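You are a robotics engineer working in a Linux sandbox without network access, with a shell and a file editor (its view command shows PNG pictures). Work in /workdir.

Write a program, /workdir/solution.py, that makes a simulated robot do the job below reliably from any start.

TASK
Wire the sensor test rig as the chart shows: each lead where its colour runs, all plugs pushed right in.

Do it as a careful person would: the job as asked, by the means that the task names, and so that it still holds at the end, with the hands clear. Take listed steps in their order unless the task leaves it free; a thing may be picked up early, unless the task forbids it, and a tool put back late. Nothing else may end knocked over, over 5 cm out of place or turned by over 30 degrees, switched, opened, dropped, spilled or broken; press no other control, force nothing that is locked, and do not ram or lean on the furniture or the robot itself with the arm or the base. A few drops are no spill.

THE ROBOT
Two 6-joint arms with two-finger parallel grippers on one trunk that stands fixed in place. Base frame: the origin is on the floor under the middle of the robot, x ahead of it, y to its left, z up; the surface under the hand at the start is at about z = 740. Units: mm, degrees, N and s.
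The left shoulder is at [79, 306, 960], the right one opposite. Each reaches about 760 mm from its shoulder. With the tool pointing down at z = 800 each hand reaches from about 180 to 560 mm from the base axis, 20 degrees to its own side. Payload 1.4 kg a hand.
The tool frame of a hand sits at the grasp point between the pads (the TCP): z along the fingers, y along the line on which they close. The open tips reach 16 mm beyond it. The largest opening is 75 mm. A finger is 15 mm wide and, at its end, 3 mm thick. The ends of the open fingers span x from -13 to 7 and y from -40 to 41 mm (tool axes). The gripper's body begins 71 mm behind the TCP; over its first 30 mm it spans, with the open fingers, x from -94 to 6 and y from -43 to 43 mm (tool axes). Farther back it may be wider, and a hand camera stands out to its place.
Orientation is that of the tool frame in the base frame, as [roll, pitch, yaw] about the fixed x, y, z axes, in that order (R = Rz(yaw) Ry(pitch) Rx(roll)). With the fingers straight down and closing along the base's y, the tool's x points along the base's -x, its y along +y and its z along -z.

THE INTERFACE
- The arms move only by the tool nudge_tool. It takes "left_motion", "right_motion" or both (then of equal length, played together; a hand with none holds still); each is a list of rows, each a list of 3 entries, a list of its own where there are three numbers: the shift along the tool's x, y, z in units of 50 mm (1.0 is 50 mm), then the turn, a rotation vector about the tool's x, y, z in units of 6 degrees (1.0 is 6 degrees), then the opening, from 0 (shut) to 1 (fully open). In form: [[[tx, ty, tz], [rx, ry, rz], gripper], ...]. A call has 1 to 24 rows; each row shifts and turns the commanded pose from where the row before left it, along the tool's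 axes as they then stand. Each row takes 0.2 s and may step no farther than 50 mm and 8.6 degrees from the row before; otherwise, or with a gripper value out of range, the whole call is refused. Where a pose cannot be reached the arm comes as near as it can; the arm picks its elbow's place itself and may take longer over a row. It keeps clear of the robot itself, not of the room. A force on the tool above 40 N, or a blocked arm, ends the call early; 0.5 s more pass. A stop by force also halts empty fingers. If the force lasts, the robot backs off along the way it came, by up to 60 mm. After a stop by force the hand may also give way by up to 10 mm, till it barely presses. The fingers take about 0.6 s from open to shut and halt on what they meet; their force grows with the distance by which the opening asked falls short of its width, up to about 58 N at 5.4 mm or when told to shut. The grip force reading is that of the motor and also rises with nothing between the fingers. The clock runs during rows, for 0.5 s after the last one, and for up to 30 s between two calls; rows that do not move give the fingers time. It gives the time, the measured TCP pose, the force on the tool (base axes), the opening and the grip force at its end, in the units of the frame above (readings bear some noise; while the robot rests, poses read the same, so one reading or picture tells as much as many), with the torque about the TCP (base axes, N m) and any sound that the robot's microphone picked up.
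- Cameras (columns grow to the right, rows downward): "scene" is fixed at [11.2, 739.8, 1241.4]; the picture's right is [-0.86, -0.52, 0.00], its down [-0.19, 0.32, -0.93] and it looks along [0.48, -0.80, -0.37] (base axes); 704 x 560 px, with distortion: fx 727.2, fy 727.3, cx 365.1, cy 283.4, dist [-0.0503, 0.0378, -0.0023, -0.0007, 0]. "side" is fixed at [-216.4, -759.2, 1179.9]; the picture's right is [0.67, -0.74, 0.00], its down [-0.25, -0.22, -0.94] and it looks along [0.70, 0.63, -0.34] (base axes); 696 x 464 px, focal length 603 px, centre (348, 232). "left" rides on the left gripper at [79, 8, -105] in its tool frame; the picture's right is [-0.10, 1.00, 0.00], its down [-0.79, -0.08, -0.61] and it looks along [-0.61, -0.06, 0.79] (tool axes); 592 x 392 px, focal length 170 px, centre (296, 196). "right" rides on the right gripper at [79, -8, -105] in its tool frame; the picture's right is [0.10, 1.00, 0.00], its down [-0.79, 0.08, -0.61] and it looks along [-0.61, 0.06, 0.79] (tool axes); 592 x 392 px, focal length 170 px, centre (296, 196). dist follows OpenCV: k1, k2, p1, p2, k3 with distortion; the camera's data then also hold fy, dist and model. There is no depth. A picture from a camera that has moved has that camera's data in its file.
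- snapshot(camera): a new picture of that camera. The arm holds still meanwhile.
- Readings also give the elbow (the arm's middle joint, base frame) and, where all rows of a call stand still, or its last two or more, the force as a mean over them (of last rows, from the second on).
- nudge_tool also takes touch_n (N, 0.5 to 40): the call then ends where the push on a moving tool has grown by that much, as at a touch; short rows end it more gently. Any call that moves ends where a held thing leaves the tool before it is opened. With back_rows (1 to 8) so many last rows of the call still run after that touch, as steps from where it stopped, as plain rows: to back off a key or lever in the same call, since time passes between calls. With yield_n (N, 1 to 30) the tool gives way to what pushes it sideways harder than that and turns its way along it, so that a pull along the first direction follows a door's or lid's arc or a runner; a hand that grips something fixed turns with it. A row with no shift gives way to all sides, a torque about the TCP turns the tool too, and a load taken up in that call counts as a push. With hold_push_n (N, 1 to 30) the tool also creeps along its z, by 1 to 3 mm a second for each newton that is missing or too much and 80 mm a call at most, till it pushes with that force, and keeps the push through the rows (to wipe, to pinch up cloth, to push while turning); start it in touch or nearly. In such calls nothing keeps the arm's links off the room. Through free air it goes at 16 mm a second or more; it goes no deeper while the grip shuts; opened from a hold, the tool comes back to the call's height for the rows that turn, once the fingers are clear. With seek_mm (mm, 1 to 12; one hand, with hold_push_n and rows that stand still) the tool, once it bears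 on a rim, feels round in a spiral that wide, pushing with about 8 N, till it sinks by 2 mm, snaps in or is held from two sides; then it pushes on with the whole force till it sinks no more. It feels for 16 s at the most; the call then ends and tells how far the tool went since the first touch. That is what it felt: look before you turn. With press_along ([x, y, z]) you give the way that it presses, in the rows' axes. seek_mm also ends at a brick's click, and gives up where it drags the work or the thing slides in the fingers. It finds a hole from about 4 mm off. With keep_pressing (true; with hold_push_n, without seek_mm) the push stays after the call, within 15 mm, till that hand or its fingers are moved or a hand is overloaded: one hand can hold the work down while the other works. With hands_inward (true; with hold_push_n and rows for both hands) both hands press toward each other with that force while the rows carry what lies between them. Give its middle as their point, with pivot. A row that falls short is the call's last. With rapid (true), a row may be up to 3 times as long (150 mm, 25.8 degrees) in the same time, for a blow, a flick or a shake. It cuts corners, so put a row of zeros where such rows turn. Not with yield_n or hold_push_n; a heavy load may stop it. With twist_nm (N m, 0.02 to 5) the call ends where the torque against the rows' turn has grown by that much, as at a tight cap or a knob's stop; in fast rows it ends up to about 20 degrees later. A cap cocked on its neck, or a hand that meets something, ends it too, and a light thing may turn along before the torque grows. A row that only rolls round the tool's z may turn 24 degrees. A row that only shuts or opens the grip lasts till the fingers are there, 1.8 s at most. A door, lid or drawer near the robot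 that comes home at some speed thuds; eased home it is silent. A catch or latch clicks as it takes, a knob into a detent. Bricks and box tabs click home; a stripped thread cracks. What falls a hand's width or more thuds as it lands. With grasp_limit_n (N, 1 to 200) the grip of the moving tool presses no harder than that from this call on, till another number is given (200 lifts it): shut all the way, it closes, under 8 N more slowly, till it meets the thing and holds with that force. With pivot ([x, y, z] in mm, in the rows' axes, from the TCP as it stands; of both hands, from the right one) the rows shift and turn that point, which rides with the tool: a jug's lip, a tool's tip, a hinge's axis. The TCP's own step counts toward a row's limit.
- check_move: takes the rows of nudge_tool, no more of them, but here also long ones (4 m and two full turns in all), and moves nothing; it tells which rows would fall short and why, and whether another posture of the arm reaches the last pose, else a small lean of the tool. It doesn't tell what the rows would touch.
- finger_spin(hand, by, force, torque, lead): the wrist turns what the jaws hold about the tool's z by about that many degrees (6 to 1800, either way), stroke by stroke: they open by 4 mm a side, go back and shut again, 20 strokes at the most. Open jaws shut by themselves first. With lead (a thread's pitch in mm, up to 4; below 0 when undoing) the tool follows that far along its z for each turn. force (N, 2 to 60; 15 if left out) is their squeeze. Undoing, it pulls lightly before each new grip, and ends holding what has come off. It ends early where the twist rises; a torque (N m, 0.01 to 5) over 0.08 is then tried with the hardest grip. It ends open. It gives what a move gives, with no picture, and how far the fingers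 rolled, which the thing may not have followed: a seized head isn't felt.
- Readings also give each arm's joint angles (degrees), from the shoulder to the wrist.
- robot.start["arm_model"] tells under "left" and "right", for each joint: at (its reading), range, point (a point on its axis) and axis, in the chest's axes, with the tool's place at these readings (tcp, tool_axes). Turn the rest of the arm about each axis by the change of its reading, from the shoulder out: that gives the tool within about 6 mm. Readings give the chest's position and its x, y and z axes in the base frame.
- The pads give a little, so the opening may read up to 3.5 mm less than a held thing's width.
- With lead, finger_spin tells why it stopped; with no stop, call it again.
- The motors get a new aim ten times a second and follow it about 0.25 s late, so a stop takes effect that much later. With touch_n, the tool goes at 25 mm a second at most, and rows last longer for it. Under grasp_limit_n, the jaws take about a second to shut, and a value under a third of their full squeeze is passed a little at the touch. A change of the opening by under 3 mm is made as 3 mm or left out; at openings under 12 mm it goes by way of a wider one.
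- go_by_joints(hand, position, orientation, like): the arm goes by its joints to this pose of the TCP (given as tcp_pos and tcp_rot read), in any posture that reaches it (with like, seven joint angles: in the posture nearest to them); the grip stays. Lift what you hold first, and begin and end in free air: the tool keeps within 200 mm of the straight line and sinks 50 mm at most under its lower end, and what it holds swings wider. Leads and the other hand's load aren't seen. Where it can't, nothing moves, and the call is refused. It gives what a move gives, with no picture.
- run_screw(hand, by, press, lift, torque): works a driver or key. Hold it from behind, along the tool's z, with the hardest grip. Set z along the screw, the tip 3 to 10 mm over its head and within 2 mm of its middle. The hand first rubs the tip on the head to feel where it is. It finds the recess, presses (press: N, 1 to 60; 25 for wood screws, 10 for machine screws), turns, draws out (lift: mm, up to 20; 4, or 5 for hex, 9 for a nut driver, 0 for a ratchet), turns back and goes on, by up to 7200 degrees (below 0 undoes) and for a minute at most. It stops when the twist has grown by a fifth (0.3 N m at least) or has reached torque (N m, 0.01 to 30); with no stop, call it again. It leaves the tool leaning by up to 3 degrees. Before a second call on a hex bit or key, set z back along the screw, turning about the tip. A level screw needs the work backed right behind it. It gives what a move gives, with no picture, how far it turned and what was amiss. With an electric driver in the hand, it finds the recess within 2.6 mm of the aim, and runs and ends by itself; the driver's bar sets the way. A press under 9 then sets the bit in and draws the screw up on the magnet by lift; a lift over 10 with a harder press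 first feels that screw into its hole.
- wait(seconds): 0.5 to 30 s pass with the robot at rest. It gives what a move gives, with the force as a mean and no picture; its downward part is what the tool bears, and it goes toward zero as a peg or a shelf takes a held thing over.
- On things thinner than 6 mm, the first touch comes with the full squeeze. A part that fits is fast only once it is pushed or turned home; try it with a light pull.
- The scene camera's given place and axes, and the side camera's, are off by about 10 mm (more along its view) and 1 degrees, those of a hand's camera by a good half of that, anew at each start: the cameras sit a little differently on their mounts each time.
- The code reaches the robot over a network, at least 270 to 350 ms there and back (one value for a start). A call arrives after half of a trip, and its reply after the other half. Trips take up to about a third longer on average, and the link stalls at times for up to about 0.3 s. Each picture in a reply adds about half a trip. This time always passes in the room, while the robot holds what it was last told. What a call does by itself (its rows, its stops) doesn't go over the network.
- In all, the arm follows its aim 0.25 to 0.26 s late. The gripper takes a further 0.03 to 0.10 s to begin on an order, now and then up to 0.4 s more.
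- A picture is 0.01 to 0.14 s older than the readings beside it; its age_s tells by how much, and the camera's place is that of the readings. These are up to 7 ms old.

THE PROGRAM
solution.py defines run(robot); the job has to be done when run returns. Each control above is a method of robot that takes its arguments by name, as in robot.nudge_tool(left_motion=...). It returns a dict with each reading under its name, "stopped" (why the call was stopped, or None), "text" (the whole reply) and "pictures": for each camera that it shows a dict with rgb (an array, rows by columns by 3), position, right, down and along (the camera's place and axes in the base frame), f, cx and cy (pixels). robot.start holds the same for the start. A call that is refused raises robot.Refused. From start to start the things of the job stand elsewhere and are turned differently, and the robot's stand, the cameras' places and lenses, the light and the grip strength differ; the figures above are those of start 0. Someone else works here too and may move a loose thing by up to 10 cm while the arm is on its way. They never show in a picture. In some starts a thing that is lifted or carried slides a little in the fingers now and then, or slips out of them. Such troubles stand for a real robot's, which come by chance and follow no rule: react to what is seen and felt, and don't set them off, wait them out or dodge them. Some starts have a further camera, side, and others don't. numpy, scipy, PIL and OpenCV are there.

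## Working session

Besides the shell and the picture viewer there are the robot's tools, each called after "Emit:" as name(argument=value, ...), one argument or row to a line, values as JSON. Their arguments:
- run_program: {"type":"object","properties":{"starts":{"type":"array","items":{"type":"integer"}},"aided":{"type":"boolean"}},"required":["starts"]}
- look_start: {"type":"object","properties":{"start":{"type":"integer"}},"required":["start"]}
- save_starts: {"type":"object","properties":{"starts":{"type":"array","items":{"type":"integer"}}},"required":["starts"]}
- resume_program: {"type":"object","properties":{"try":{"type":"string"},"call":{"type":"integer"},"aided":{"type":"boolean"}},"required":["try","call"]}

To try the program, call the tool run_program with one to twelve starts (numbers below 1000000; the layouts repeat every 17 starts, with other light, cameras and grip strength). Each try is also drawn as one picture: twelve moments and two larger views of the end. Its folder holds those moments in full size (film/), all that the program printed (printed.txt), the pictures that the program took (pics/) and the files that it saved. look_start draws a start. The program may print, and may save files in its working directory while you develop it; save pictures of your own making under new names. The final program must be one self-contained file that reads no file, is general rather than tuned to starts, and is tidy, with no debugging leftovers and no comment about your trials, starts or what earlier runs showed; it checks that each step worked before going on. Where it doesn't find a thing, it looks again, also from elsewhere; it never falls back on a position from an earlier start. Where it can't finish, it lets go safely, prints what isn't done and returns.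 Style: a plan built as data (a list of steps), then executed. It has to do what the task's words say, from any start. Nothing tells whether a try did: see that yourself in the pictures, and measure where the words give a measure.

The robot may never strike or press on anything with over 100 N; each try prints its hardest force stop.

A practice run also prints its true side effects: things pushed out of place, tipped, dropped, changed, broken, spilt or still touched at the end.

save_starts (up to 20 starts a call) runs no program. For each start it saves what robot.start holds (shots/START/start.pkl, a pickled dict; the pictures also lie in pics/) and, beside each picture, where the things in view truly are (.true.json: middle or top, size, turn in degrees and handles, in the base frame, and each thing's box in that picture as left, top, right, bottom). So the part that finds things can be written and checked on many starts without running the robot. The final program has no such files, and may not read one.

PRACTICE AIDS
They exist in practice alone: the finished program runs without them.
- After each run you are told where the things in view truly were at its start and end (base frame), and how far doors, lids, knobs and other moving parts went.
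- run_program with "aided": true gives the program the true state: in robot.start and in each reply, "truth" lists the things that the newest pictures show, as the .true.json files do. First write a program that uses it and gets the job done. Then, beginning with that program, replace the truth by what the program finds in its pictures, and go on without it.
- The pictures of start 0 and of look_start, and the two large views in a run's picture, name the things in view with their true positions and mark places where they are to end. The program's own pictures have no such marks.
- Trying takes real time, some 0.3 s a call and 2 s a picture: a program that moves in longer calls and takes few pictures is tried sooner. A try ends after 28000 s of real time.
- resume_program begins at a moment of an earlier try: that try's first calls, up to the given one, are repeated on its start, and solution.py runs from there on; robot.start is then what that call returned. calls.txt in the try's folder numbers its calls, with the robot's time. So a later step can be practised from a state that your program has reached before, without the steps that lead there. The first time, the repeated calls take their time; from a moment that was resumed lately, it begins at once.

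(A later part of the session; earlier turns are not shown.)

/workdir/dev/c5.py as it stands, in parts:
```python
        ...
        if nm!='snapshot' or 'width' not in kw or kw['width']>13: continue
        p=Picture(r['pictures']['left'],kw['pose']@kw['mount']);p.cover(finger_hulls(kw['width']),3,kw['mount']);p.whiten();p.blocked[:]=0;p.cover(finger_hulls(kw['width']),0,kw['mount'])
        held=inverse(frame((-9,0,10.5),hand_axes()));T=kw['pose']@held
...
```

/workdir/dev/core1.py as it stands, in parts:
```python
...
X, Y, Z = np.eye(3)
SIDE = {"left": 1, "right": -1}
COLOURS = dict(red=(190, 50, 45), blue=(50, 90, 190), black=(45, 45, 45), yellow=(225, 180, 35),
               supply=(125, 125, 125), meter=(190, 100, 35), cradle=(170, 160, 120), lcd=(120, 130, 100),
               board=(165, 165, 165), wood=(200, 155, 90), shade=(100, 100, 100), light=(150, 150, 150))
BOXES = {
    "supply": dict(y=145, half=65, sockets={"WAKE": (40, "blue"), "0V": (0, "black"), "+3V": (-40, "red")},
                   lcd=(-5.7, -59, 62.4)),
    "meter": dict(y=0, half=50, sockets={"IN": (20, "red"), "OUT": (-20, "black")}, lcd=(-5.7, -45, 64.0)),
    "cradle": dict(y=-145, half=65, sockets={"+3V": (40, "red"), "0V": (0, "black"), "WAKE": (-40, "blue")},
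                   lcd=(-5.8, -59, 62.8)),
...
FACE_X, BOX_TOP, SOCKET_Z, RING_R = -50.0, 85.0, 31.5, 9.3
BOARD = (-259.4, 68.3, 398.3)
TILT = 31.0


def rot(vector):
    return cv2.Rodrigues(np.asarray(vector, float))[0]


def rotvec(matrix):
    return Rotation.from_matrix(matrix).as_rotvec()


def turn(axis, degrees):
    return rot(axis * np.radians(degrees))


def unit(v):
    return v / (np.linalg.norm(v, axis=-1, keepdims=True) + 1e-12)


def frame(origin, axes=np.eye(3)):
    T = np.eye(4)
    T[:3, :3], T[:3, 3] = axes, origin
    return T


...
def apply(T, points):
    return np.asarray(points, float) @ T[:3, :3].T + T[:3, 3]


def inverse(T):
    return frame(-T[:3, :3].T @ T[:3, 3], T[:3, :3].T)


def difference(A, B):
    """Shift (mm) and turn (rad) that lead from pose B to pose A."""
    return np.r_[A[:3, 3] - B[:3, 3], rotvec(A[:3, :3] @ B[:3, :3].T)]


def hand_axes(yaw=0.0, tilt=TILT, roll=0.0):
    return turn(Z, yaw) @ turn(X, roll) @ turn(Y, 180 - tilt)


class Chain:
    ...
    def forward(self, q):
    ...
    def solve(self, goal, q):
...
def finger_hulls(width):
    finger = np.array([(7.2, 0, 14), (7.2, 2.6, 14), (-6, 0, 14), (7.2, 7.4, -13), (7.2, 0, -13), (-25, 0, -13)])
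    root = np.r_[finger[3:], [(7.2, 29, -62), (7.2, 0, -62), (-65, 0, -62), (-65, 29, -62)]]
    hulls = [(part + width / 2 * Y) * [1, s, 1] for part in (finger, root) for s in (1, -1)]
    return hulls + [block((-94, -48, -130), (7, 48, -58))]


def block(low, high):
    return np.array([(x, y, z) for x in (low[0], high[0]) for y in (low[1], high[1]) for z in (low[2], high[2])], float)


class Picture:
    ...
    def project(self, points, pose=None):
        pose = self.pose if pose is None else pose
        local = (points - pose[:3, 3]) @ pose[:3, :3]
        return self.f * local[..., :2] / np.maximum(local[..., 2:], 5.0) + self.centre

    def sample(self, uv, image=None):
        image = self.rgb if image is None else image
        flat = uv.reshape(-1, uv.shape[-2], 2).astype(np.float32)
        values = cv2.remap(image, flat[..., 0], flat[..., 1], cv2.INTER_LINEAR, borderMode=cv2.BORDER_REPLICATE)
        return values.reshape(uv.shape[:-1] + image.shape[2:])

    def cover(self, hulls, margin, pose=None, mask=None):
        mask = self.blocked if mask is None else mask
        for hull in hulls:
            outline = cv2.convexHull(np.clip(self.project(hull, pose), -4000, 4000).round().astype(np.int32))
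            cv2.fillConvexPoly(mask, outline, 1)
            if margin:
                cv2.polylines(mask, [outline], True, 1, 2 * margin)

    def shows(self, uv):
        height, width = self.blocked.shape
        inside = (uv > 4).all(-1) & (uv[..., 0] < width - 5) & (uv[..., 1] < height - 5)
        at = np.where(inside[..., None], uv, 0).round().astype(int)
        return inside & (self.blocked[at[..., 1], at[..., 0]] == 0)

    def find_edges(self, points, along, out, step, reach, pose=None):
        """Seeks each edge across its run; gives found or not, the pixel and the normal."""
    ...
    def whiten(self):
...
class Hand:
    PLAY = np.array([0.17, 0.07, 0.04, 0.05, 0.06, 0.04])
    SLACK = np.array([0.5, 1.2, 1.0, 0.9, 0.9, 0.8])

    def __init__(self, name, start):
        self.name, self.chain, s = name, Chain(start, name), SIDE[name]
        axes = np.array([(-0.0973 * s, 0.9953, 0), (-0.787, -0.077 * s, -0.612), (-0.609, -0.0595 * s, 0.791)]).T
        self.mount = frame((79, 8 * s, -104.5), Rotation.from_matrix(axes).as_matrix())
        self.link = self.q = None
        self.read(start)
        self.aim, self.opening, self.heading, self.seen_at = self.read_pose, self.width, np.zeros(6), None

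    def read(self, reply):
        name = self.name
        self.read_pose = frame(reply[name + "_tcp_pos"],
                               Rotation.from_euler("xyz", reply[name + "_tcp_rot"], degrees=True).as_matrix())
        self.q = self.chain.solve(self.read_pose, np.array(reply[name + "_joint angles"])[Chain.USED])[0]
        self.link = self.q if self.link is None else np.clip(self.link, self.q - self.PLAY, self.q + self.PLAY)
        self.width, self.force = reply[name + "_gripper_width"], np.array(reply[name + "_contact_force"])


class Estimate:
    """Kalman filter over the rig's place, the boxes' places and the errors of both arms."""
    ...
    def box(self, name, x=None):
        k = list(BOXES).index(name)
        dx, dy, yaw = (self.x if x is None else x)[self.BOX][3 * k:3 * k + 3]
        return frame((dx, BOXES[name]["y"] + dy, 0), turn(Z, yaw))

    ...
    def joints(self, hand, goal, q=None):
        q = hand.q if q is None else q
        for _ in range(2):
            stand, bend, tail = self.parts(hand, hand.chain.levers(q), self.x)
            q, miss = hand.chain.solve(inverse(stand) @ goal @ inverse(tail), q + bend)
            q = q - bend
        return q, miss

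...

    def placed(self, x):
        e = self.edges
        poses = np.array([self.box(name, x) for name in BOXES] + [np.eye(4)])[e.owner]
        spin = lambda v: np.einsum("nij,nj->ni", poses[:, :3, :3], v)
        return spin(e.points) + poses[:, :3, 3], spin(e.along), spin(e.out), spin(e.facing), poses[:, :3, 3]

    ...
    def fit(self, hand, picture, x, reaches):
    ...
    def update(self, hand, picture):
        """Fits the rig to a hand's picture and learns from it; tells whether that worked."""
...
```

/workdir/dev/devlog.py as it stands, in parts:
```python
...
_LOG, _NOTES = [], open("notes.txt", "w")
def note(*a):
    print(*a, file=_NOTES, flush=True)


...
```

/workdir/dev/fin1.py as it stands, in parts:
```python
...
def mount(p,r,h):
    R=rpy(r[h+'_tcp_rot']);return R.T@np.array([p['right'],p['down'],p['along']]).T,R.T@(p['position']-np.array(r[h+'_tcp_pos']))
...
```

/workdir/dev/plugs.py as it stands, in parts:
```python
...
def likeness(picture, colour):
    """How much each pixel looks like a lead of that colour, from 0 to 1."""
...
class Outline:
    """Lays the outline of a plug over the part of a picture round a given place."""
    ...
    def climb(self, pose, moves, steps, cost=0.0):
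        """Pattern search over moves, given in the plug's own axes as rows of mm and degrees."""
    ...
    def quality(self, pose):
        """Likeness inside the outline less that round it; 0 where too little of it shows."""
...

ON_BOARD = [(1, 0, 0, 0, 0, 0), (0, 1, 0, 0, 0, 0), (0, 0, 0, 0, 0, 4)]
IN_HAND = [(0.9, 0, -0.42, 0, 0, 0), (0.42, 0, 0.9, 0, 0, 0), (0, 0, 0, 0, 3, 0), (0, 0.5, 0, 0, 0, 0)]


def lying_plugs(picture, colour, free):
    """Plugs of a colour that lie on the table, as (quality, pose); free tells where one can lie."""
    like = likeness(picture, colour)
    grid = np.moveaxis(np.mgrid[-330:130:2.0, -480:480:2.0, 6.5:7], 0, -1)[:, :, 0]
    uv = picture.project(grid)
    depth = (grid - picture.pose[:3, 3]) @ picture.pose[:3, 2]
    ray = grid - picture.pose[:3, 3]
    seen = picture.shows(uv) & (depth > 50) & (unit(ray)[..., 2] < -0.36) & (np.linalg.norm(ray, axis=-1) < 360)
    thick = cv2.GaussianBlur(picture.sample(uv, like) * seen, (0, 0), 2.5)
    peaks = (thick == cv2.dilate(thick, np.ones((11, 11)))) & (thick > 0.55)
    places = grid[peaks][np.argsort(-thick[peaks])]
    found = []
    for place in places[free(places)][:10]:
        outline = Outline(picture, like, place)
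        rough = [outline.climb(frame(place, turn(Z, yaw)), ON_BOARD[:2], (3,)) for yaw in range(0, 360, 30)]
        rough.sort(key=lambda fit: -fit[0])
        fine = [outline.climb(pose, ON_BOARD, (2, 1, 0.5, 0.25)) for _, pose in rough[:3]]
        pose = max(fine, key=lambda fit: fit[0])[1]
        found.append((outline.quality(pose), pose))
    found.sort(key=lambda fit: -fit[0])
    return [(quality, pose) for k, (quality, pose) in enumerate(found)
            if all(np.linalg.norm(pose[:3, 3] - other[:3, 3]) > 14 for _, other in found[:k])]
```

```bash
cd /workdir/dev; cat > exp3.py <<'EOF'

def run(robot):
    import re
    hand = Hand("left", robot.start)
    note(robot.start["chest position"])
    for tilt in (37, 31, 25, 20, 15, 0):
        out = []
        for z in (768, 780, 790, 796, 802, 810, 820, 830):
            xs = list(range(340, 255, -4)) if tilt > 10 else list(range(300, 215, -4))
            aims = [frame((380, 150, 950), hand_axes(0, tilt))] + [frame((x, 150, z), hand_axes(0, tilt)) for x in xs]
            rows, last = [], hand.aim
            for aim in aims:
                m = inverse(last) @ aim
                rows.append([(m[:3, 3] / 50).tolist(), (np.degrees(rotvec(m[:3, :3])) / 6).tolist(), 0.3]); last = aim
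            r = robot.check_move(left_motion=rows)
            m = re.search(r"\(row (\d+).*?short by ([\d.]+)", r["text"])
            out.append((z, (xs[int(m[1]) - 2], m[2]) if m else None))
        note(tilt, out)
    for yaw in (20, 40, 60):
        out = []
        for z in (768, 793):
            xs = list(range(340, 255, -4))
            aims = [frame((380, 150, 950), hand_axes(yaw))] + [frame((x, 150, z), hand_axes(yaw)) for x in xs]
            rows, last = [], hand.aim
            for aim in aims:
                m = inverse(last) @ aim
                rows.append([(m[:3, 3] / 50).tolist(), (np.degrees(rotvec(m[:3, :3])) / 6).tolist(), 0.3]); last = aim
            r = robot.check_move(left_motion=rows)
            m = re.search(r"\(row (\d+).*?short by ([\d.]+)", r["text"])
            out.append((z, (xs[int(m[1]) - 2], m[2]) if m else None))
        note("yaw", yaw, out)
EOF
cat core1.py exp3.py devlog.py > ../solution.py
```

```text
(no output)
```

Emit:
run_program(
  starts=[5],
  aided=true,
)

```text
start 5: the program ran to its end; ended at 19 s after 54 calls; force stops 0; side effects: none; picture: runs/007_start5/film.png
truly, at the start (base frame, mm): red test lead middle [275.0, 331.0, 754.0]; red test plug middle [420.0, 353.0, 757.0], turned 91.0 degrees; red test plug middle [421.0, 313.0, 757.0], turned 91.0 degrees; black test lead middle [277.0, 251.0, 754.0]; black test plug middle [421.0, 273.0, 757.0], turned 91.0 degrees; black test plug middle [422.0, 233.0, 757.0], turned 91.0 degrees; yellow test lead middle [286.0, -299.0, 754.0]; yellow test plug middle [431.0, -277.0, 757.0], turned 91.0 degrees; yellow test plug middle [432.0, -317.0, 757.0], turned 91.0 degrees; blue test lead middle [288.0, -379.0, 754.0]; blue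 test plug middle [432.0, -357.0, 757.0], turned 91.0 degrees; blue test plug middle [433.0, -397.0, 757.0], turned 91.0 degrees; sensor cradle middle [412.0, -167.0, 800.0], turned -89.0 degrees; bench supply middle [407.0, 123.0, 793.0], turned -89.0 degrees; current meter middle [409.0, -22.0, 793.0], turned -89.0 degrees; grey parts board middle [314.0, -24.0, 768.0], turned -89.0 degrees
truly, at the end (base frame, mm): red test lead middle [275.0, 331.0, 754.0]; red test plug middle [420.0, 353.0, 757.0], turned 91.0 degrees; red test plug middle [421.0, 313.0, 757.0], turned 91.0 degrees; black test lead middle [277.0, 251.0, 754.0]; black test plug middle [421.0, 273.0, 757.0], turned 91.0 degrees; black test plug middle [422.0, 233.0, 757.0], turned 91.0 degrees; yellow test lead middle [286.0, -299.0, 754.0]; yellow test plug middle [431.0, -277.0, 757.0], turned 91.0 degrees; yellow test plug middle [432.0, -317.0, 757.0], turned 91.0 degrees; blue test lead middle [288.0, -379.0, 754.0]; blue test plug middle [432.0, -357.0, 757.0], turned 91.0 degrees; blue test plug middle [433.0, -397.0, 757.0], turned 91.0 degrees; sensor cradle middle [412.0, -167.0, 800.0], turned -89.0 degrees; bench supply middle [407.0, 123.0, 793.0], turned -89.0 degrees; current meter middle [409.0, -22.0, 793.0], turned -89.0 degrees; grey parts board middle [314.0, -24.0, 768.0], turned -89.0 degrees
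```

```bash
cd /workdir; cat runs/007_start5/notes.txt
```

```text
[-0.0, 0.1, 960.0]
37 [(768, (316, '4.0')), (780, (316, '4.0')), (790, (316, '4.0')), (796, (316, '4.0')), (802, (316, '4.0')), (810, (316, '3.0')), (820, (316, '3.0')), (830, None)]
31 [(768, (308, '7.0')), (780, (308, '7.0')), (790, (312, '3.0')), (796, (312, '3.0')), (802, (308, '7.0')), (810, (296, '6.0')), (820, None), (830, None)]
25 [(768, (304, '5.0')), (780, (304, '5.0')), (790, (304, '4.0')), (796, (292, '4.0')), (802, None), (810, None), (820, None), (830, None)]
20 [(768, (300, '3.0')), (780, (292, '7.0')), (790, (276, '7.0')), (796, None), (802, None), (810, None), (820, None), (830, None)]
15 [(768, (288, '5.0')), (780, (272, '6.0')), (790, None), (796, None), (802, None), (810, None), (820, None), (830, None)]
0 [(768, None), (780, None), (790, None), (796, None), (802, None), (810, None), (820, None), (830, None)]
yaw 20 [(768, (308, '3.0')), (793, (308, '3.0'))]
yaw 40 [(768, (288, '4.0')), (793, (288, '4.0'))]
yaw 60 [(768, None), (793, None)]
```

```bash
cd /workdir/dev; python3 - <<'EOF'
s=open('plugs.py').read()
s=s[:s.index('ON_BOARD =')]+'''ON_BOARD = [(1, 0, 0, 0, 0, 0), (0, 1, 0, 0, 0, 0), (0, 0, 0, 0, 0, 4)]


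def floor_at(place):
    near, far, half = BOARD
    return 0.0 if near < place[0] < far and abs(place[1]) < half else TABLE_Z


def lying_plugs(picture, colour):
    """The poses of the plugs of one colour that a picture shows lying flat, the clearest first."""
    like, eye = likeness(picture, colour), picture.pose[:3, 3]
    grid = np.moveaxis(np.mgrid[-330:130:2.0, -520:520:2.0, 6.5:7], 0, -1)[:, :, 0]
    uv, ray = picture.project(grid), grid - eye
    seen = (picture.shows(uv) & (ray @ picture.pose[:3, 2] > 50) & (unit(ray)[..., 2] < -0.36)
            & (np.linalg.norm(ray, axis=-1) < 360))
    thick = cv2.GaussianBlur(picture.sample(uv, like) * seen, (0, 0), 2.5)
    peaks = (thick == cv2.dilate(thick, np.ones((11, 11)))) & (thick > 0.55)
    found = []
    for place in grid[peaks][np.argsort(-thick[peaks])][:14]:
        place = place + (place - eye) * floor_at(place) / (place - eye)[2]
        outline = Outline(picture, like, place)
        rough = [outline.climb(frame(place, turn(Z, yaw)), ON_BOARD[:2], (3,)) for yaw in range(0, 360, 30)]
        rough.sort(key=lambda fit: -fit[0])
        pose = max((outline.climb(pose, ON_BOARD, (2, 1, 0.5, 0.25)) for _, pose in rough[:3]), key=lambda f: f[0])[1]
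        found.append((outline.quality(pose), pose))
    poses = [pose for quality, pose in sorted(found, key=lambda fit: -fit[0]) if quality > 0.33]
    return [pose for k, pose in enumerate(poses) if all(apart(pose, other) > 14 for other in poses[:k])]


def nose_line(picture, plug):
    """How far (mm) a held plug's upper front edge lies off its expected line of sight, or None."""
    points = apply(plug, [(13.6, y, 6.3) for y in (-3, -1.5, 0, 1.5, 3)])
    ray = points[2] - picture.pose[:3, 3]
    across = unit(np.cross(ray, plug[:3, 1]))
    step = np.tile(np.subtract(COLOURS["board"], COLOURS["black"]), (5, 1))
    found, pixels, normals = picture.find_edges(points, plug[:3, 1], across, step, 7)
    offsets = ((pixels - picture.project(points)) * normals).sum(1)[found]
    if len(offsets) < 4 or np.ptp(offsets) > 1.2:
        return None
    return np.median(offsets) * (ray @ picture.pose[:3, 2]) / picture.f
'''
open('plugs.py','w').write(s)
s=open('core1.py').read()
s=s.replace('''TILT = 31.0
''','''TABLE_Z, TILT = -11.0, 31.0
''').replace('''def hand_axes(''','''def apart(A, B):
    return np.linalg.norm(A[:3, 3] - B[:3, 3])


def yaw_of(T):
    return np.degrees(np.arctan2(-T[0, 1], T[1, 1]))


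def hand_axes(''')
s=s.replace('''    def read(self, reply):''','''    def command(self):
        return self.chain.solve(self.aim, self.q)[0]

    def read(self, reply):''')
s=s.replace('''    SLACK = np.array([0.5, 1.2, 1.0, 0.9, 0.9, 0.8])
''','''    SLACK = np.array([0.7, 1.1, 0.9, 0.8, 0.75, 0.65])
    STIFFNESS = np.array([80, 80, 80, 10, 10, 10])
    EASY = np.array([0.0, 30, 100, 20, 90, 0])
''').replace("self.link = self.q = None","self.link = self.q = self.held = None")
open('core3.py','w').write(s)
EOF
cat > job.py <<'EOF'


class Trouble(Exception):
    """A step did not go as it should."""


def at(x, y, z, yaw=0.0, tilt=TILT):
    return frame((x, y, z), hand_axes(yaw, tilt))


def shifted(T, x=0.0, y=0.0, z=0.0):
    return frame((x, y, z)) @ T


def grip(tilt):
    """The hand's pose in a plug's frame; an upright hand stands farther back, to keep off the box."""
    return at(-9 - 0.5 * np.clip(TILT - tilt, 0, 10) * (tilt > 15), 0, 10.3, tilt=tilt)


def hand_points(hand, opening):
    hulls = finger_hulls(opening)[:4] + [block((-94, -43, -101), (6, 43, -71)), block((-94, -55, -150), (6, 55, -101)),
                                         hand.mount[:3, 3] + block((-20,) * 3, (20,) * 3)]
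    if hand.held is not None:
        hulls.append(apply(hand.held, block((-24, -6.5, -6.5), (29, 6.5, 6.5))))
    return np.concatenate([(t * hull[:, None] + (1 - t) * hull[None]).reshape(-1, 3)
                           for hull in hulls for t in (0.17, 0.33, 0.5)])


class Arms:
    """Moves the hands in the rig's frame and keeps the estimate up to date from their pictures."""
    PLATE = (199, 869)
    LANE = (-125, 85)

    def __init__(self, robot):
        self.robot, self.rig = robot, Estimate()
        self.hands = {name: Hand(name, robot.start) for name in SIDE}
        self.seated, self.out, self.heard = {}, None, ""

    def send(self, hand, aims=(), step=30, still=0):
        rows = []
        for aim in aims:
            move = inverse(hand.aim) @ aim
            shift, spin = move[:3, 3], rotvec(move[:3, :3])
            n = int(max(1, np.ceil(np.linalg.norm(shift) / step), np.ceil(np.degrees(np.linalg.norm(spin)) / 7)))
            rows += [(rot(-spin * k / n) @ shift / n / 50, np.degrees(spin) / n / 6) for k in range(n)]
            hand.aim = aim
        rows += [(np.zeros(3), np.zeros(3))] * still
        rows = [[shift.tolist(), spin.tolist(), min(1.0, hand.opening / 75)] for shift, spin in rows]
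        for k in range(0, len(rows), 24):
            reply = self.robot.nudge_tool(**{hand.name + "_motion": rows[k:k + 24]})
            self.heard += str(reply.get("heard") or "")
            for each in self.hands.values():
                each.read(reply)
            if reply["stopped"]:
                hand.aim, hand.heading = hand.read_pose, np.zeros(6)
                return reply["stopped"]

    def set_opening(self, hand, opening):
        hand.opening = opening
        self.send(hand, still=2)

    def go(self, hand, *goals, step=30):
        """Moves through the goals, leading each joint by its friction."""
        q, aims = hand.link, []
        lag = hand.command() - q
        for goal in goals:
            want = self.rig.joints(hand, goal, q)[0]
            heading = np.where(np.abs(want - q) > 0.02, np.sign(want - q), hand.heading)
            lag = lag + (heading - hand.heading) / 2 * hand.SLACK
            if np.abs(want - q).max() < 12:
                aims.append(hand.chain.forward(q + lag)[0])
            aims.append(hand.chain.forward(want + lag)[0])
            q, hand.heading = want, heading
        stopped = self.send(hand, aims, step)
        if stopped:
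            raise Trouble(f"the {hand.name} hand was stopped: {stopped}")

    def settle(self, hand, goal, tolerance, tries=4):
        for left in range(tries, -1, -1):
            miss = np.abs(difference(goal, self.rig.pose(hand)))
            if (miss[:3] < tolerance).all() and np.degrees(miss[3:]).max() < 1.2:
                return True
            if left:
                self.go(hand, goal, step=10)
        return False

    def reaches(self, hand, *poses, bend=42):
        """Whether the arm gets there with its elbow still bent and its camera off the robot's own plate."""
        for pose in poses:
            q, miss = self.rig.joints(hand, pose, hand.EASY)
            camera = apply(hand.chain.forward(q)[0], (79, 0, -105))
            room = np.minimum(q - hand.chain.low, hand.chain.high - q)
            if miss > 0.5 or q[2] < bend or room.min() < 4 or (camera[[0, 2]] < self.PLATE).all():
                return False
        return True

    def solids(self):
        boxes = [(self.rig.box(name), (-50, -box["half"], 0), (50, box["half"], BOX_TOP)) for name, box in BOXES.items()]
        sensor = (self.rig.box("cradle"), (-35, -35, BOX_TOP), (35, 35, BOX_TOP + 14))
        plugs = [(self.rig.socket(*socket), (-40, -7, -7), (0, 7, 7)) for socket in self.seated]
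        return boxes + plugs + [sensor, (np.eye(4), (51, -222, 0), (66, 222, 45))]

    def clearance(self, points):
        chart = (np.eye(4), (110, -260, -20), (250, 260, 300))
        gaps = []
        for pose, low, high in self.solids() + [chart]:
            local = apply(inverse(pose), points)
            gaps.append(np.linalg.norm(local - np.clip(local, low, high), axis=1).min())
        return min(gaps)

    def travel(self, hand, *goals):
        """Goes to the first goal by the shortest way that is clear, and straight on through the others."""
        if self.out is not hand:
            self.park()
        self.out = hand
        here, goal = self.rig.pose(hand), goals[0]
        points = hand_points(hand, max(hand.opening, hand.width))
        raised = lambda T, z: shifted(T, z=max(0, z - T[2, 3]))
        lane = lambda T: shifted(raised(T, self.LANE[1]), x=min(0, self.LANE[0] - T[0, 3]))
        ways = [[], [raised(here, self.LANE[1])], [lane(here)], [lane(here), lane(goal)], [raised(here, 150)],
                [raised(here, 150), raised(goal, 150)]]
        ends = [self.clearance(apply(T, points)) for T in (here, goal)]

        def clear(way):
            for A, B in zip([here] + way, way + [goal]):
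                move = difference(B, A)
                for t in np.linspace(0, 1, 3 + int(apart(A, B) / 15))[1:-1]:
                    T = frame(A[:3, 3] + t * move[:3], rot(t * move[3:]) @ A[:3, :3])
                    need = min(22, ends[0] - 1 + 0.1 * apart(T, here), ends[1] - 1 + 0.1 * apart(T, goal))
                    low = T[2, 3] < 60 and min(apart(T, here), apart(T, goal)) > 45
                    if low or self.clearance(apply(T, points)) < need:
                        return False
            return True

        if hand.held is not None and apart(here, goal) > 90:
            ways = ways[2:]
        self.go(hand, *next(filter(clear, ways), ways[-1]), *goals, step=40 if hand.held is None else 25)

    def park(self):
        hand, self.out = self.out, None
        if hand is not None:
            here = self.rig.pose(hand)
            self.go(hand, shifted(here, x=-20, z=max(0, 160 - here[2, 3])), step=40)
            self.send(hand, [at(300, 430 * SIDE[hand.name], 990, tilt=25)], step=45)

    def look(self, hand):
        """Takes a picture with the hand's camera and corrects the estimate by it."""
        data = self.robot.snapshot(camera=hand.name)["pictures"][hand.name]
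        return self.learn(hand, data)

    def learn(self, hand, data):
        picture = Picture(data, self.rig.pose(hand) @ hand.mount)
        picture.cover(finger_hulls(hand.width), 2, hand.mount)
        picture.fingers = picture.blocked.copy()
        if hand.held is not None:
            picture.cover([apply(hand.held, block((-50, -8, -12), (29, 8, 8)))], 2, hand.mount)
        picture.cover([apply(self.rig.socket(*socket), block((-38, -6.5, -6.5), (0, 6.5, 6.5)))
                       for socket in self.seated], 1)
        picture.whiten()
        picture.located = self.rig.update(hand, picture)
        picture.blocked = picture.fingers.copy()
        picture.cover([apply(pose, block(low, high)) for pose, low, high in self.solids()], 1)
        return picture


class Job(Arms):
    """The steps of the plan."""
    OPEN, ATTEMPTS = 29, 8

    def __init__(self, robot):
        super().__init__(robot)
        self.lying = {colour: [] for colour in LEADS}

    # ---- finding things

    def survey(self):
        """Finds each camera's place on its hand, the rig and the leads."""
        for name, hand in self.hands.items():
            hand.opening = self.OPEN
            self.send(hand, [at(300, 430 * SIDE[name], 990, tilt=25)], step=45)
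        for name, hand in self.hands.items():
            shots = [(Picture(self.robot.start["pictures"][name], None), self.robot.start[name + "_gripper_width"])]
            nominal = hand.mount
            for x, y, z, tilt in ((310, 130, 930, 25), (330, 40, 920, 15), (300, 230, 940, 30), (380, 100, 930, 10)):
                self.send(hand, [at(x, y * SIDE[name], z, tilt=tilt)], step=45)
                data = self.robot.snapshot(camera=name)["pictures"][name]
                shots.append((Picture(data, None), hand.width))
                hand.mount = nominal
                hand.mount, quality = fit_mount(hand, shots)[:2]
                if quality > 0.5 and self.learn(hand, data).located:
                    break
            else:
                raise Trouble(f"the {name} hand's camera doesn't find the rig")
            self.out = hand
            self.travel(hand, self.view(hand, (0, 300 * SIDE[name])) if self.view(hand, (0, 300 * SIDE[name])) is not None else self.rig.pose(hand))
            picture = self.look(hand)
            for colour in LEADS:
                self.lying[colour] += lying_plugs(picture, colour)
            if name == "left":
                self.park()

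    def view(self, hand, place):
        """A pose from which the hand's camera looks steeply down on a place, or None."""
        points = hand_points(hand, self.OPEN)
        for back, height in ((45, 85), (60, 135), (110, 135)):
            for aside in (0, 40, 90):
                pose = at(place[0] - back, place[1] + aside * SIDE[hand.name], height, tilt=20)
                if self.clearance(apply(pose, points)) > 20 and self.reaches(hand, pose, bend=30):
                    return pose

    def hands_for(self, place):
        """Both hands, first the one that is out unless the place is well on the other's side."""
        y = place[1] + self.rig.x[1]
        return sorted(self.hands.values(), key=lambda hand: -SIDE[hand.name] * y - 60 * (hand is self.out))

    def find(self, colour):
        """A loose plug of that colour: looks where one was last seen, then all over the board."""
        known = sorted((pose[:2, 3] for pose in self.lying[colour]), key=lambda place: abs(place[1]))
        sweep = [(x, y) for y in (330, 170, 0, -170, -330) for x in (-170, -20 if abs(y) > 250 else -90)]
        sweep.sort(key=lambda place: abs(place[1] - known[0][1]) if known else 0)
        for place in known + sweep:
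            views = ((hand, self.view(hand, place)) for hand in self.hands_for(place))
            hand, pose = next((each for each in views if each[1] is not None), (None, None))
            if hand is None:
                continue
            hand.opening = self.OPEN
            if hand is not self.out or apart(pose, self.rig.pose(hand)) > 15:
                self.travel(hand, pose)
            picture = self.look(hand)
            plugs = lying_plugs(picture, colour) if picture.located else []
            if plugs:
                self.lying[colour] = sorted(plugs[:2], key=lambda pose: abs(pose[1, 3]))
                return self.lying[colour][0]
        raise Trouble(f"no loose {colour} plug is to be seen")

    # ---- choosing how

    def socket_tilt(self, hand, socket):
        """The tilt of the grip with which this hand can serve the socket, or None."""
        for tilt in (TILT, 26, 21):
            poses = [self.rig.socket(*socket) @ frame((x, 0, 0)) @ grip(tilt) for x in (-42, -14)]
            if self.reaches(hand, *poses):
                return tilt

    def grasp(self, hand, plug, tilt, flip=0):
        """The hand's pose for taking a lying plug, leaning away from what stands near, or None."""
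        points = hand_points(hand, self.OPEN)
        hold = frame((0, 0, 0), turn(Z, flip)) @ grip(tilt)
        leans = [(roll, skew) for roll in (0, -8, 8, -15, 15) for skew in (0, -10, 10, -20, 20)]
        for roll, skew in sorted(leans, key=lambda lean: abs(lean[0]) + 1.3 * abs(lean[1])):
            pose = plug @ frame((0, 0, 0.22 * abs(roll)), turn(Z, skew) @ turn(X, roll)) @ hold
            poses = pose, shifted(pose, z=22)
            if min(self.clearance(apply(T, points)) for T in poses) > 9 and self.reaches(hand, *poses):
                return pose, inverse(hold)

    def choose(self, plug, socket):
        """Hand, tilt and flip for taking the plug, and whether that grip serves the socket."""
        hands = self.hands_for(plug[:3, 3])
        for hand in hands:
            tilt = self.socket_tilt(hand, socket)
            if tilt and self.grasp(hand, plug, tilt):
                return hand, tilt, 0, True
        for tilt, flip in ((TILT, 0), (21, 0), (0, 0), (0, 180), (21, 180), (-20, 0), (-20, 180)):
            for hand in hands:
                if self.grasp(hand, plug, tilt, flip):
                    return hand, tilt, flip, False
        raise Trouble("no hand gets at the plug")

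    def free_spot(self, hand, colour, socket, picture):
        """Where to lay the held plug so that it can be taken for the socket: off the cords, in reach."""
        takers = [(each, self.socket_tilt(each, socket)) for each in self.hands.values()]
        takers = [(each, tilt) for each, tilt in takers if tilt]
        grid = np.moveaxis(np.mgrid[-260:70:2.0, -400:400:2.0, 2:3], 0, -1)[:, :, 0]
        uv = picture.project(grid)
        cords = np.max([likeness(picture, each) for each in LEADS], 0)
        cords = picture.sample(uv, cv2.morphologyEx(cords, cv2.MORPH_TOPHAT, np.ones((15, 15)))) > 0.3
        room = 2 * cv2.distanceTransform((picture.shows(uv) & ~cords).astype(np.uint8), cv2.DIST_L2, 3)
        anchors = [self.rig.socket(*each)[:3, 3] for each, lead in self.seated.items() if lead == colour]
        middle, spots = -self.rig.x[1], []
        for x, y, yaw in np.mgrid[-200:-75:12, -300:301:12, -60:61:20].reshape(3, -1).T:
            plug = frame((x, y, 6.5), turn(Z, yaw))
            cells = ((apply(plug, [(-35, 0, 0), (-12, 0, 0), (0, 0, 0), (22, 0, 0)])[:, :2] + (260, 400)) / 2).astype(int)
            lack = np.maximum(0, (10, 26, 24, 12) - room[tuple(cells.clip(0, (164, 399)).T)]).sum()
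            stretch = sum(max(0, np.linalg.norm(plug[:3, 3] - anchor) - 360) for anchor in anchors)
            spots.append((6 * lack + stretch + 0.8 * abs(yaw) + 0.25 * abs(y - middle) + 0.2 * abs(x + 135), plug))
        holding, hand.held = hand.held, None
        points = hand_points(hand, self.OPEN)
        try:
            spots = [plug for _, plug in sorted(spots, key=lambda spot: spot[0])[:1500]]
            fitting = (plug for plug in spots if self.clearance(apply(plug @ inverse(holding), points)) > 18
                       and self.reaches(hand, plug @ inverse(holding)))
            fallback = None
            for plug in itertools.islice(fitting, 150):
                fallback = plug if fallback is None else fallback
                if any(all(self.reaches(each, plug @ frame((0, 0, 0), turn(Z, skew)) @ grip(tilt), bend=50) for skew in (-12, 12))
                       for each, tilt in takers):
                    return plug
            return fallback
        finally:
            hand.held = holding

    # ---- handling

    def pick(self, hand, colour, plug, tilt, flip):
        hand.opening = self.OPEN
        pose = self.grasp(hand, plug, tilt, flip)[0]
        self.travel(hand, pose @ frame((0, 0, -8)) @ inverse(pose) @ shifted(pose, z=24))
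        for _ in range(3):
            picture = self.look(hand)
            seen = [each for each in lying_plugs(picture, colour) if apart(each, plug) < 25]
            way = seen and picture.located and self.grasp(hand, seen[0], tilt, flip)
            if not way:
                raise Trouble(f"the {colour} plug isn't where it was")
            plug, (pose, held) = seen[0], way
            if apart(self.rig.pose(hand), shifted(pose, z=22)) < 14:
                break
            self.travel(hand, shifted(pose, z=22))
        self.settle(hand, shifted(pose, z=14), 2.5, tries=2)
        self.go(hand, shifted(pose, z=2), step=8)
        self.settle(hand, pose, (2.0, 2.0, 1.2), tries=3)
        self.set_opening(hand, 0)
        if not 10 < hand.width < 14.5:
            raise Trouble(f"the fingers didn't shut on the {colour} plug")
        held[[0, 2], 3] = apply(inverse(self.rig.pose(hand)), plug[:3, 3])[[0, 2]]
        hand.held = held
        self.lying[colour] = [each for each in self.lying[colour] if apart(each, plug) > 25]
        self.go(hand, shifted(pose, z=45), step=12)
        self.check_hold(hand)
        hand.nose = nose_line(self.look(hand), self.rig.pose(hand) @ hand.held)

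    def check_hold(self, hand):
        if not 9.5 < hand.width < 15:
            hand.held = None
            raise Trouble("the plug slipped out of the fingers")

    def lay_down(self, hand, colour, socket):
        middle = np.clip(-self.rig.x[1] + 40 * SIDE[hand.name], -200, 200)
        self.travel(hand, at(-135, middle, 140, tilt=12))
        self.check_hold(hand)
        plug = self.free_spot(hand, colour, socket, self.look(hand))
        if plug is None:
            raise Trouble("there is no place to lay the plug")
        pose = plug @ inverse(hand.held)
        self.travel(hand, shifted(pose, z=30))
        self.lying[colour].append(plug)
        self.check_hold(hand)
        self.look(hand)
        self.go(hand, shifted(pose, z=4), step=10)
        self.settle(hand, shifted(pose, z=0.5), (8, 8, 1.5), tries=2)
        self.let_go(hand)

    def let_go(self, hand):
        self.set_opening(hand, 24)
        hand.held = None
        self.go(hand, shifted(self.rig.pose(hand), x=-4, z=45), step=12)

    def tip(self, hand, socket):
        """The pin's tip in the socket's frame: x is how deep it is in."""
        return apply(inverse(self.rig.socket(*socket)) @ self.rig.pose(hand) @ hand.held, 29 * X)

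    def on_axis(self, hand, socket, depth, up=0.0):
        return self.rig.socket(*socket) @ frame((depth - 29, 0, up)) @ inverse(hand.held)

    def line_up(self, hand, socket):
        self.go(hand, self.on_axis(hand, socket, -9), step=12)
        self.look(hand)
        for depth in (-6.5, -5, -4, -3, -3, -3):
            self.go(hand, self.on_axis(hand, socket, depth), step=6)
            if np.abs(self.tip(hand, socket)[1:]).max() < 0.7:
                break

    def press(self, hand, socket, lag, depth, force):
        """Aims at a depth and bends each joint's aim so that the pin is pushed straight ahead with that force."""
        now = self.rig.joints(hand, self.on_axis(hand, socket, self.tip(hand, socket)[0]))[0]
        lag += 0.6 * (now - hand.link)
        want = self.rig.joints(hand, self.on_axis(hand, socket, depth))[0]
        T, points, axes = hand.chain.forward(hand.q)
        torque = np.cross(axes, apply(T @ hand.held, 29 * X) - points) @ (T @ hand.held)[:3, 0] * force / 1000
        self.send(hand, [hand.chain.forward(want + lag + np.degrees(torque / hand.STIFFNESS))[0]], step=6, still=1)

    def relax(self, hand):
        self.send(hand, [hand.read_pose], step=15)
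        hand.heading = np.zeros(6)

    def enter(self, hand, socket):
        """Feeds the pin gently into the hole; gives the joints' lag if it went in."""
        self.go(hand, self.on_axis(hand, socket, -1), step=6)
        lag = hand.command() - hand.link
        for depth, force in ((3, 1), (7, 4), (8, 6)):
            self.press(hand, socket, lag, depth, force)
        self.look(hand)
        return lag if self.tip(hand, socket)[0] > 4 else None

    def push_home(self, hand, socket, lag):
        self.heard = ""
        for force in (10, 14, 17, 20, 24, 28):
            self.press(hand, socket, lag, min(15, self.tip(hand, socket)[0] + 2), force)
            if "snap" in self.heard or "click" in self.heard:
                break
        self.rig.loosen(socket[0])
        self.relax(hand)
        return "snap" in self.heard or "click" in self.heard

    def insert(self, hand, socket):
        self.travel(hand, self.on_axis(hand, socket, -22, up=42))
        self.check_hold(hand)
        self.look(hand)
        start = hand.held
        for y, z in ((0, 0), (0, -2), (0, 2), (2, 0), (-2, 0)):
            hand.held = start @ frame((0, y, z))
            self.line_up(hand, socket)
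            self.check_hold(hand)
            lag = self.enter(hand, socket)
            if lag is not None and self.push_home(hand, socket, lag):
                return True
            self.relax(hand)
            self.check_hold(hand)
            self.go(hand, self.on_axis(hand, socket, -8), step=5)
            if lag is not None:
                break
        self.go(hand, self.on_axis(hand, socket, -15, up=42), step=12)
        return False

    def standing_out(self, picture, colour, socket):
        """How far the plug stands out of the socket beyond home (mm), or None where none is seen."""
        home = self.rig.socket(*socket) @ frame((-14, 0, 0))
        picture.blocked = picture.fingers
        outline = Outline(picture, likeness(picture, colour), home[:3, 3])
        pose = outline.climb(home, [X.tolist() + [0] * 3, (0, 0.3, 0, 0, 0, 0)], (3, 1, 0.5))[1]
        self.last_quality = outline.quality(pose)
        return -(inverse(home) @ pose)[0, 3] if self.last_quality > 0.1 else None

    def connect(self, colour, box, label):
        """Puts a loose plug of that colour into the socket and pushes it home."""
        socket, trouble = (box, label), None
        for _ in range(self.ATTEMPTS):
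            try:
                plug = self.find(colour)
                hand, tilt, flip, direct = self.choose(plug, socket)
                self.pick(hand, colour, plug, tilt, flip)
                if direct and self.insert(hand, socket):
                    self.seated[socket] = colour
                    self.let_go(hand)
                    self.standing_out(self.look(hand), colour, socket)
                    return
                self.lay_down(hand, colour, socket)
            except Trouble as error:
                trouble = error
                self.recover(colour, socket, error)
        raise Trouble(f"{colour} is not in {box} {label}: {trouble}")

    def recover(self, colour, socket, error):
        hand = self.out
        try:
            if hand.held is None:
                self.set_opening(hand, self.OPEN)
            here = self.rig.pose(hand)
            self.go(hand, shifted(here, z=max(5, 75 - here[2, 3])), step=15)
            if hand.held is not None:
                self.lay_down(hand, colour, socket)
        except Trouble:
            pass


LEADS = {
    "black": (("supply", "0V"), ("cradle", "0V")),
    "yellow": (("cradle", "+3V"), ("meter", "OUT")),
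    "blue": (("cradle", "WAKE"), ("supply", "WAKE")),
    "red": (("supply", "+3V"), ("meter", "IN")),
}
PLAN = [("survey",)] + [("connect", colour, *socket) for colour, ends in LEADS.items() for socket in ends] + [("park",)]


def run(robot):
    job = Job(robot)
    for name, *arguments in PLAN:
        try:
            getattr(job, name)(*arguments)
        except Trouble as error:
            print("not done:", error)
EOF
python3 - <<'EOF'
s=open('/workdir/dev/core3.py').read()
s="import itertools\n\n"+s.replace('''    def placed(self, x):''','''    def loosen(self, name):
        """Allows for a box having been shoved a little."""
        k = self.BOX.start + 3 * list(BOXES).index(name)
        self.P[k:k + 3, k:k + 3] += np.diag([1.5, 0.5, 0.5]) ** 2

    def placed(self, x):''')
open('/workdir/dev/core3.py','w').write(s)
EOF
cat > devhook.py <<'EOF'


def _wrap(cls, name, after):
    f = getattr(cls, name)
    def g(self, *a, **k):
        before = (self.rig.pose(a[0]), _time.process_time()) if a and isinstance(a[0], Hand) else (None, _time.process_time())
        try:
            r = f(self, *a, **k)
        except Trouble as e:
            if name in ("connect", "survey"): note("!!!", name, e)
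            raise
        after(self, r, before, *a, **k)
        return r
    setattr(cls, name, g)

def _n(self): return "#%d" % self.robot.calls
def _f(v): return "[" + " ".join("%.1f" % x for x in np.ravel(v)) + "]"
_RIG = []
def _truth(self):
    T = self.robot.all_truth or []
    for t in list(self.robot.start.get("truth") or []) + list(T):
        if t["name"] == "grey parts board" and not _RIG:
            R = turn(Z, (t["yaw"] + 45) % 90 - 45); _RIG.append(inverse(frame(np.array(t["centre"][:2] + [751.]) + 95 * R[:, 0], R)))
    return [(t["name"], apply(_RIG[0], t["centre"]), t.get("yaw"), t.get("tilt")) for t in T] if _RIG else []

def _learn(self, p, before, hand, data):
    T = self.rig.pose(hand); d = difference(T, before[0]); extra = ""
    _LOG[-1][1].update(pose=T, mount=hand.mount, width=hand.width, x=self.rig.x.copy(), held=hand.held, seated=dict(self.seated), hand=hand.name)
    if hand.held is not None:
        P = T @ hand.held
        nl = nose_line(p, P); extra = "nose %s" % (None if nl is None else round(float(nl), 2))
        plugs = [t for t in _truth(self) if "plug" in t[0]]
        if plugs:
            t = min(plugs, key=lambda t: np.linalg.norm(t[1] - P[:3, 3]))
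            extra += " true-held %s yaw %s tilt %s" % (_f(t[1] - apply(P, 2.3 * X)), t[2], t[3])
    note(_n(self), "look", hand.name, "" if p.located else "LOST", "%.2f %.0f" % (p.fit["share"], p.fit["score"]), _f(d[:3]), _f(np.degrees(d[3:])), extra)
_wrap(Arms, "learn", _learn)

def _go(self, r, before, hand, *goals, **k):
    T = self.rig.pose(hand); d = difference(T, goals[-1])
    note(_n(self), "  go", hand.name, len(goals), _f(T[:3, 3]), "err", _f(d[:3]), "%.1f" % np.degrees(np.linalg.norm(d[3:])), "F", _f(hand.force), "w", hand.width, "BIG" if np.linalg.norm(d[:3]) > 12 else "")
_wrap(Arms, "go", _go)
_wrap(Job, "press", lambda self, r, b, hand, socket, lag, depth, force: note(_n(self), "  press", force, "tip", _f(self.tip(hand, socket)), _f(np.degrees(difference(self.rig.pose(hand), self.on_axis(hand, socket, 0))[3:])), "F", _f(hand.force), "w", hand.width, self.heard[-20:] if force >= 10 else ""))
_wrap(Job, "enter", lambda self, r, b, hand, socket: note(_n(self), "ENTER", socket, "in" if r is not None else "MISS", _f(self.tip(hand, socket)), "elbow %.0f" % hand.q[2]))
_wrap(Job, "push_home", lambda self, r, b, hand, socket, lag: note(_n(self), "HOME" if r else "NOSNAP", socket))
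_wrap(Job, "find", lambda self, r, b, colour: note(_n(self), "FIND", colour, [(_f(T[:3, 3]), round(yaw_of(T))) for T in self.lying[colour]], "true", [(_f(t[1]), t[2], t[3]) for t in _truth(self) if t[0] == colour + " test plug"]))
_wrap(Job, "choose", lambda self, r, b, plug, socket: note(_n(self), "CHOOSE", r[0].name, r[1:], "cpu %.1f" % (_time.process_time() - b[1])))
_wrap(Job, "pick", lambda self, r, b, hand, *a: note(_n(self), "PICKED", _f(inverse(hand.held)[:3, 3])))
_wrap(Job, "free_spot", lambda self, r, b, *a: note(_n(self), "SPOT", None if r is None else (_f(r[:3, 3]), round(yaw_of(r))), "cpu %.1f" % (_time.process_time() - b[1])))
_wrap(Job, "standing_out", lambda self, r, b, p, colour, socket: note(_n(self), "SEATED", colour, socket, r, "q %.2f" % self.last_quality, "clock", _LOG[-2][2].get("clock")))
_wrap(Job, "survey", lambda self, r, b: note(_n(self), "SURVEY", _f(self.rig.x[:4]), {c: [_f(T[:2, 3]) for T in v] for c, v in self.lying.items()}))
_rec = Job.recover
def _recover(self, colour, socket, error):
    note(_n(self), "TROUBLE", error); return _rec(self, colour, socket, error)
Job.recover = _recover
_fm = fit_mount
def fit_mount(*a):
    r = _fm(*a); note("mount %.2f" % r[1], _f(r[2])); return r
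EOF
cat > build.sh <<'EOF'
#!/bin/sh
cd /workdir/dev; cat core3.py plugs.py job.py > prog.py; cat prog.py devlog.py devhook.py > ../solution.py; python3 -m py_compile ../solution.py
EOF
chmod +x build.sh; ./build.sh
```

```text
(no output)
```

```bash
cd /workdir/dev; cat > mock.py <<'EOF'
import prog as P, pickle, sys, time
from prog import *
lay={0:(460,-160),1:(463,-175),2:(460,-10),3:(510,40),4:(461,-93),5:(409,-22),7:(410,-160),8:(558,-72),9:(410,-110),11:(460,-47),16:(510,-60),55:(397,-22)}
class Fake:
    Refused=RuntimeError
    def __init__(s,k):
        s.start=pickle.load(open('../shots/2/start.pkl','rb'));s.h={n:Hand(n,s.start) for n in SIDE};s.reply=dict(s.start);s.t=0;s.calls=0;s.bad=[];s.minc=99
    def nudge_tool(s,**kw):
        (k,rows),=kw.items();n=k.split('_')[0];h=s.h[n];s.t+=0.95+0.2*len(rows);s.calls+=1
        pts=hand_points(s.job.hands[n],max(12,rows[0][2]*75))
        for sh,sp,g in rows:
            assert np.linalg.norm(sh)<=1 and np.linalg.norm(sp)*6<=8.6
            h.aim=h.aim@frame(np.array(sh)*50,rot(np.radians(np.array(sp)*6)));h.q,m=h.chain.solve(h.aim,h.q)
            T=h.chain.forward(h.q)[0];c=apply(T,(79,0,-105))
            if m>1: s.bad.append(('reach',s.calls,round(m)))
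            if c[0]<193 and c[2]<865: s.bad.append(('plate',s.calls))
            G=shifted(T,*-s.job.rig.x[:3]);cl=s.job.clearance(apply(G,pts))
            if cl<5 and not(-100<G[0,3]<-60 and abs(G[1,3])<200): s.bad.append(('hit',s.calls,round(cl),G[:3,3].round().tolist()))
        s.reply.update({n+'_tcp_pos':T[:3,3],n+'_tcp_rot':Rotation.from_matrix(T[:3,:3]).as_euler('xyz',degrees=True),n+'_joint angles':np.insert(h.q,2,0),n+'_gripper_width':max(12,g*75),'stopped':None})
        return s.reply
Hand.SLACK=Hand.SLACK*0;Hand.PLAY=Hand.PLAY*0
for k in ([int(a) for a in sys.argv[1:]] or lay):
    r=Fake(k);J=Job(r);r.job=J;J.rig.x[:]=0;J.rig.x[:3]=*lay[k],751
    loose={c:[frame((15,y,6.5)) for y in ys] for c,ys in dict(red=(375,335),black=(295,255),yellow=(-255,-295),blue=(-335,-375)).items()}
    J.lying={c:list(v) for c,v in loose.items()};log=[]
    def look(hand):
        r.t+=0.7;p=Picture(dict(rgb=np.full((392,592,3),160,np.uint8),f=170,cx=296,cy=196),J.rig.pose(hand)@hand.mount);p.cover(finger_hulls(hand.width),2,hand.mount);p.located=True;p.fingers=p.blocked;return p
    J.look=look
    P.lying_plugs=lambda p,c:[T for T in loose[c] if p.shows(p.project(T[:3,3][None]))[0] and apart(T,p.pose)<360]
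    J.enter=lambda h,s:(J.go(h,J.on_axis(h,s,15)),1)[1];J.push_home=lambda *a:True;J.standing_out=lambda *a:0
    pk,ld=J.pick,J.lay_down
    def pick(h,c,plug,t,f): pk(h,c,plug,t,f);loose[c]=[T for T in loose[c] if apart(T,plug)>10];log.append('%s%s%d'%(c[:3],h.name[0].upper(),t))
    def lay_down(h,c,s): ld(h,c,s);loose[c].append(J.lying[c][-1]);log.append('lay(%d,%d,%d)'%(*loose[c][-1][:2,3],yaw_of(loose[c][-1])))
    rec=J.recover
    J.pick,J.lay_down,J.recover=pick,lay_down,lambda c,s,e:(log.append('!'+str(e)),rec(c,s,e))
    for n,h in J.hands.items(): J.send(h,[at(300,430*SIDE[n],990,tilt=25)])
    t0=time.time()
    for name,*a in PLAN[1:]:
        try: getattr(J,name)(*a)
        except Trouble as e: log.append('FAIL '+str(e))
    print(k,' '.join(log),'| t %.0f calls %d cpu %.0f'%(r.t,r.calls,time.time()-t0),r.bad[:6],flush=True)
EOF
timeout 550 python3 mock.py
```

```text
0 blaL31 blaR31 yelR31 yelR31 bluR31 bluR31 redL31 redL31 | t 253 calls 113 cpu 3 []
1 blaL31 blaR31 yelR31 yelR31 bluR31 bluR31 redL31 redL31 | t 253 calls 113 cpu 3 []
2 blaL31 blaL31 yelR31 yelR31 bluR31 bluR31 lay(-128,12,0) bluL31 redL31 redL31 | t 274 calls 125 cpu 5 []
3 blaL31 blaL31 yelR31 yelR31 bluR31 bluR31 lay(-140,-36,0) bluL31 redL31 redL31 | t 274 calls 125 cpu 5 []
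4 blaL31 blaL31 lay(-128,96,0) blaR31 yelR31 yelR31 bluR31 bluR31 redL31 redL31 | t 275 calls 126 cpu 5 []
```

```bash
cd /workdir/dev; cat > r2.py <<'EOF'
from prog import *
import pickle,time
st=pickle.load(open('../shots/2/start.pkl','rb'))
class R: start=st
J=Job(R);J.rig.x[:]=0;J.rig.x[:3]=409,-22,751
L,Rt=J.hands.values()
for s in (('cradle','0V'),('supply','WAKE'),('supply','0V')): print(s,J.socket_tilt(L,s),J.socket_tilt(Rt,s))
for yaw in (-60,-40,-20,0,20,40,60):
  print(yaw,[ ''.join('LR'[i] if J.reaches(h,frame((x,22,6.5),turn(Z,yaw))@grip(t)) else '-' for t in (31,21) for i,h in enumerate((L,Rt))) for x in range(-140,-70,12)])
t0=time.time();J.reaches(L,at(0,0,20));print(time.time()-t0);t0=time.time();J.reaches(L,at(0,-400,20));print(time.time()-t0)
t0=time.time();p=hand_points(L,29);J.clearance(p);print(time.time()-t0,len(p))
EOF
python3 r2.py
```

```text
('cradle', '0V') None None
('supply', 'WAKE') None None
('supply', '0V') None None
-60 ['L-L-', 'L-L-', 'L-L-', 'L-L-', 'L-L-', 'L-LR']
-40 ['----', '----', '----', 'LRLR', 'LRLR', 'LRLR']
-20 ['----', '----', '----', '----', '--LR', 'LRLR']
0 ['----', '----', '----', '----', '----', '--LR']
20 ['----', '----', '----', '----', '--LR', 'LRLR']
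40 ['----', '----', '----', 'LRLR', 'LRLR', 'LRLR']
60 ['-R-R', '-R-R', '-R-R', '-R-R', '-R-R', '-RLR']
0.0027854442596435547
0.03036808967590332
0.0009348392486572266 1086
```

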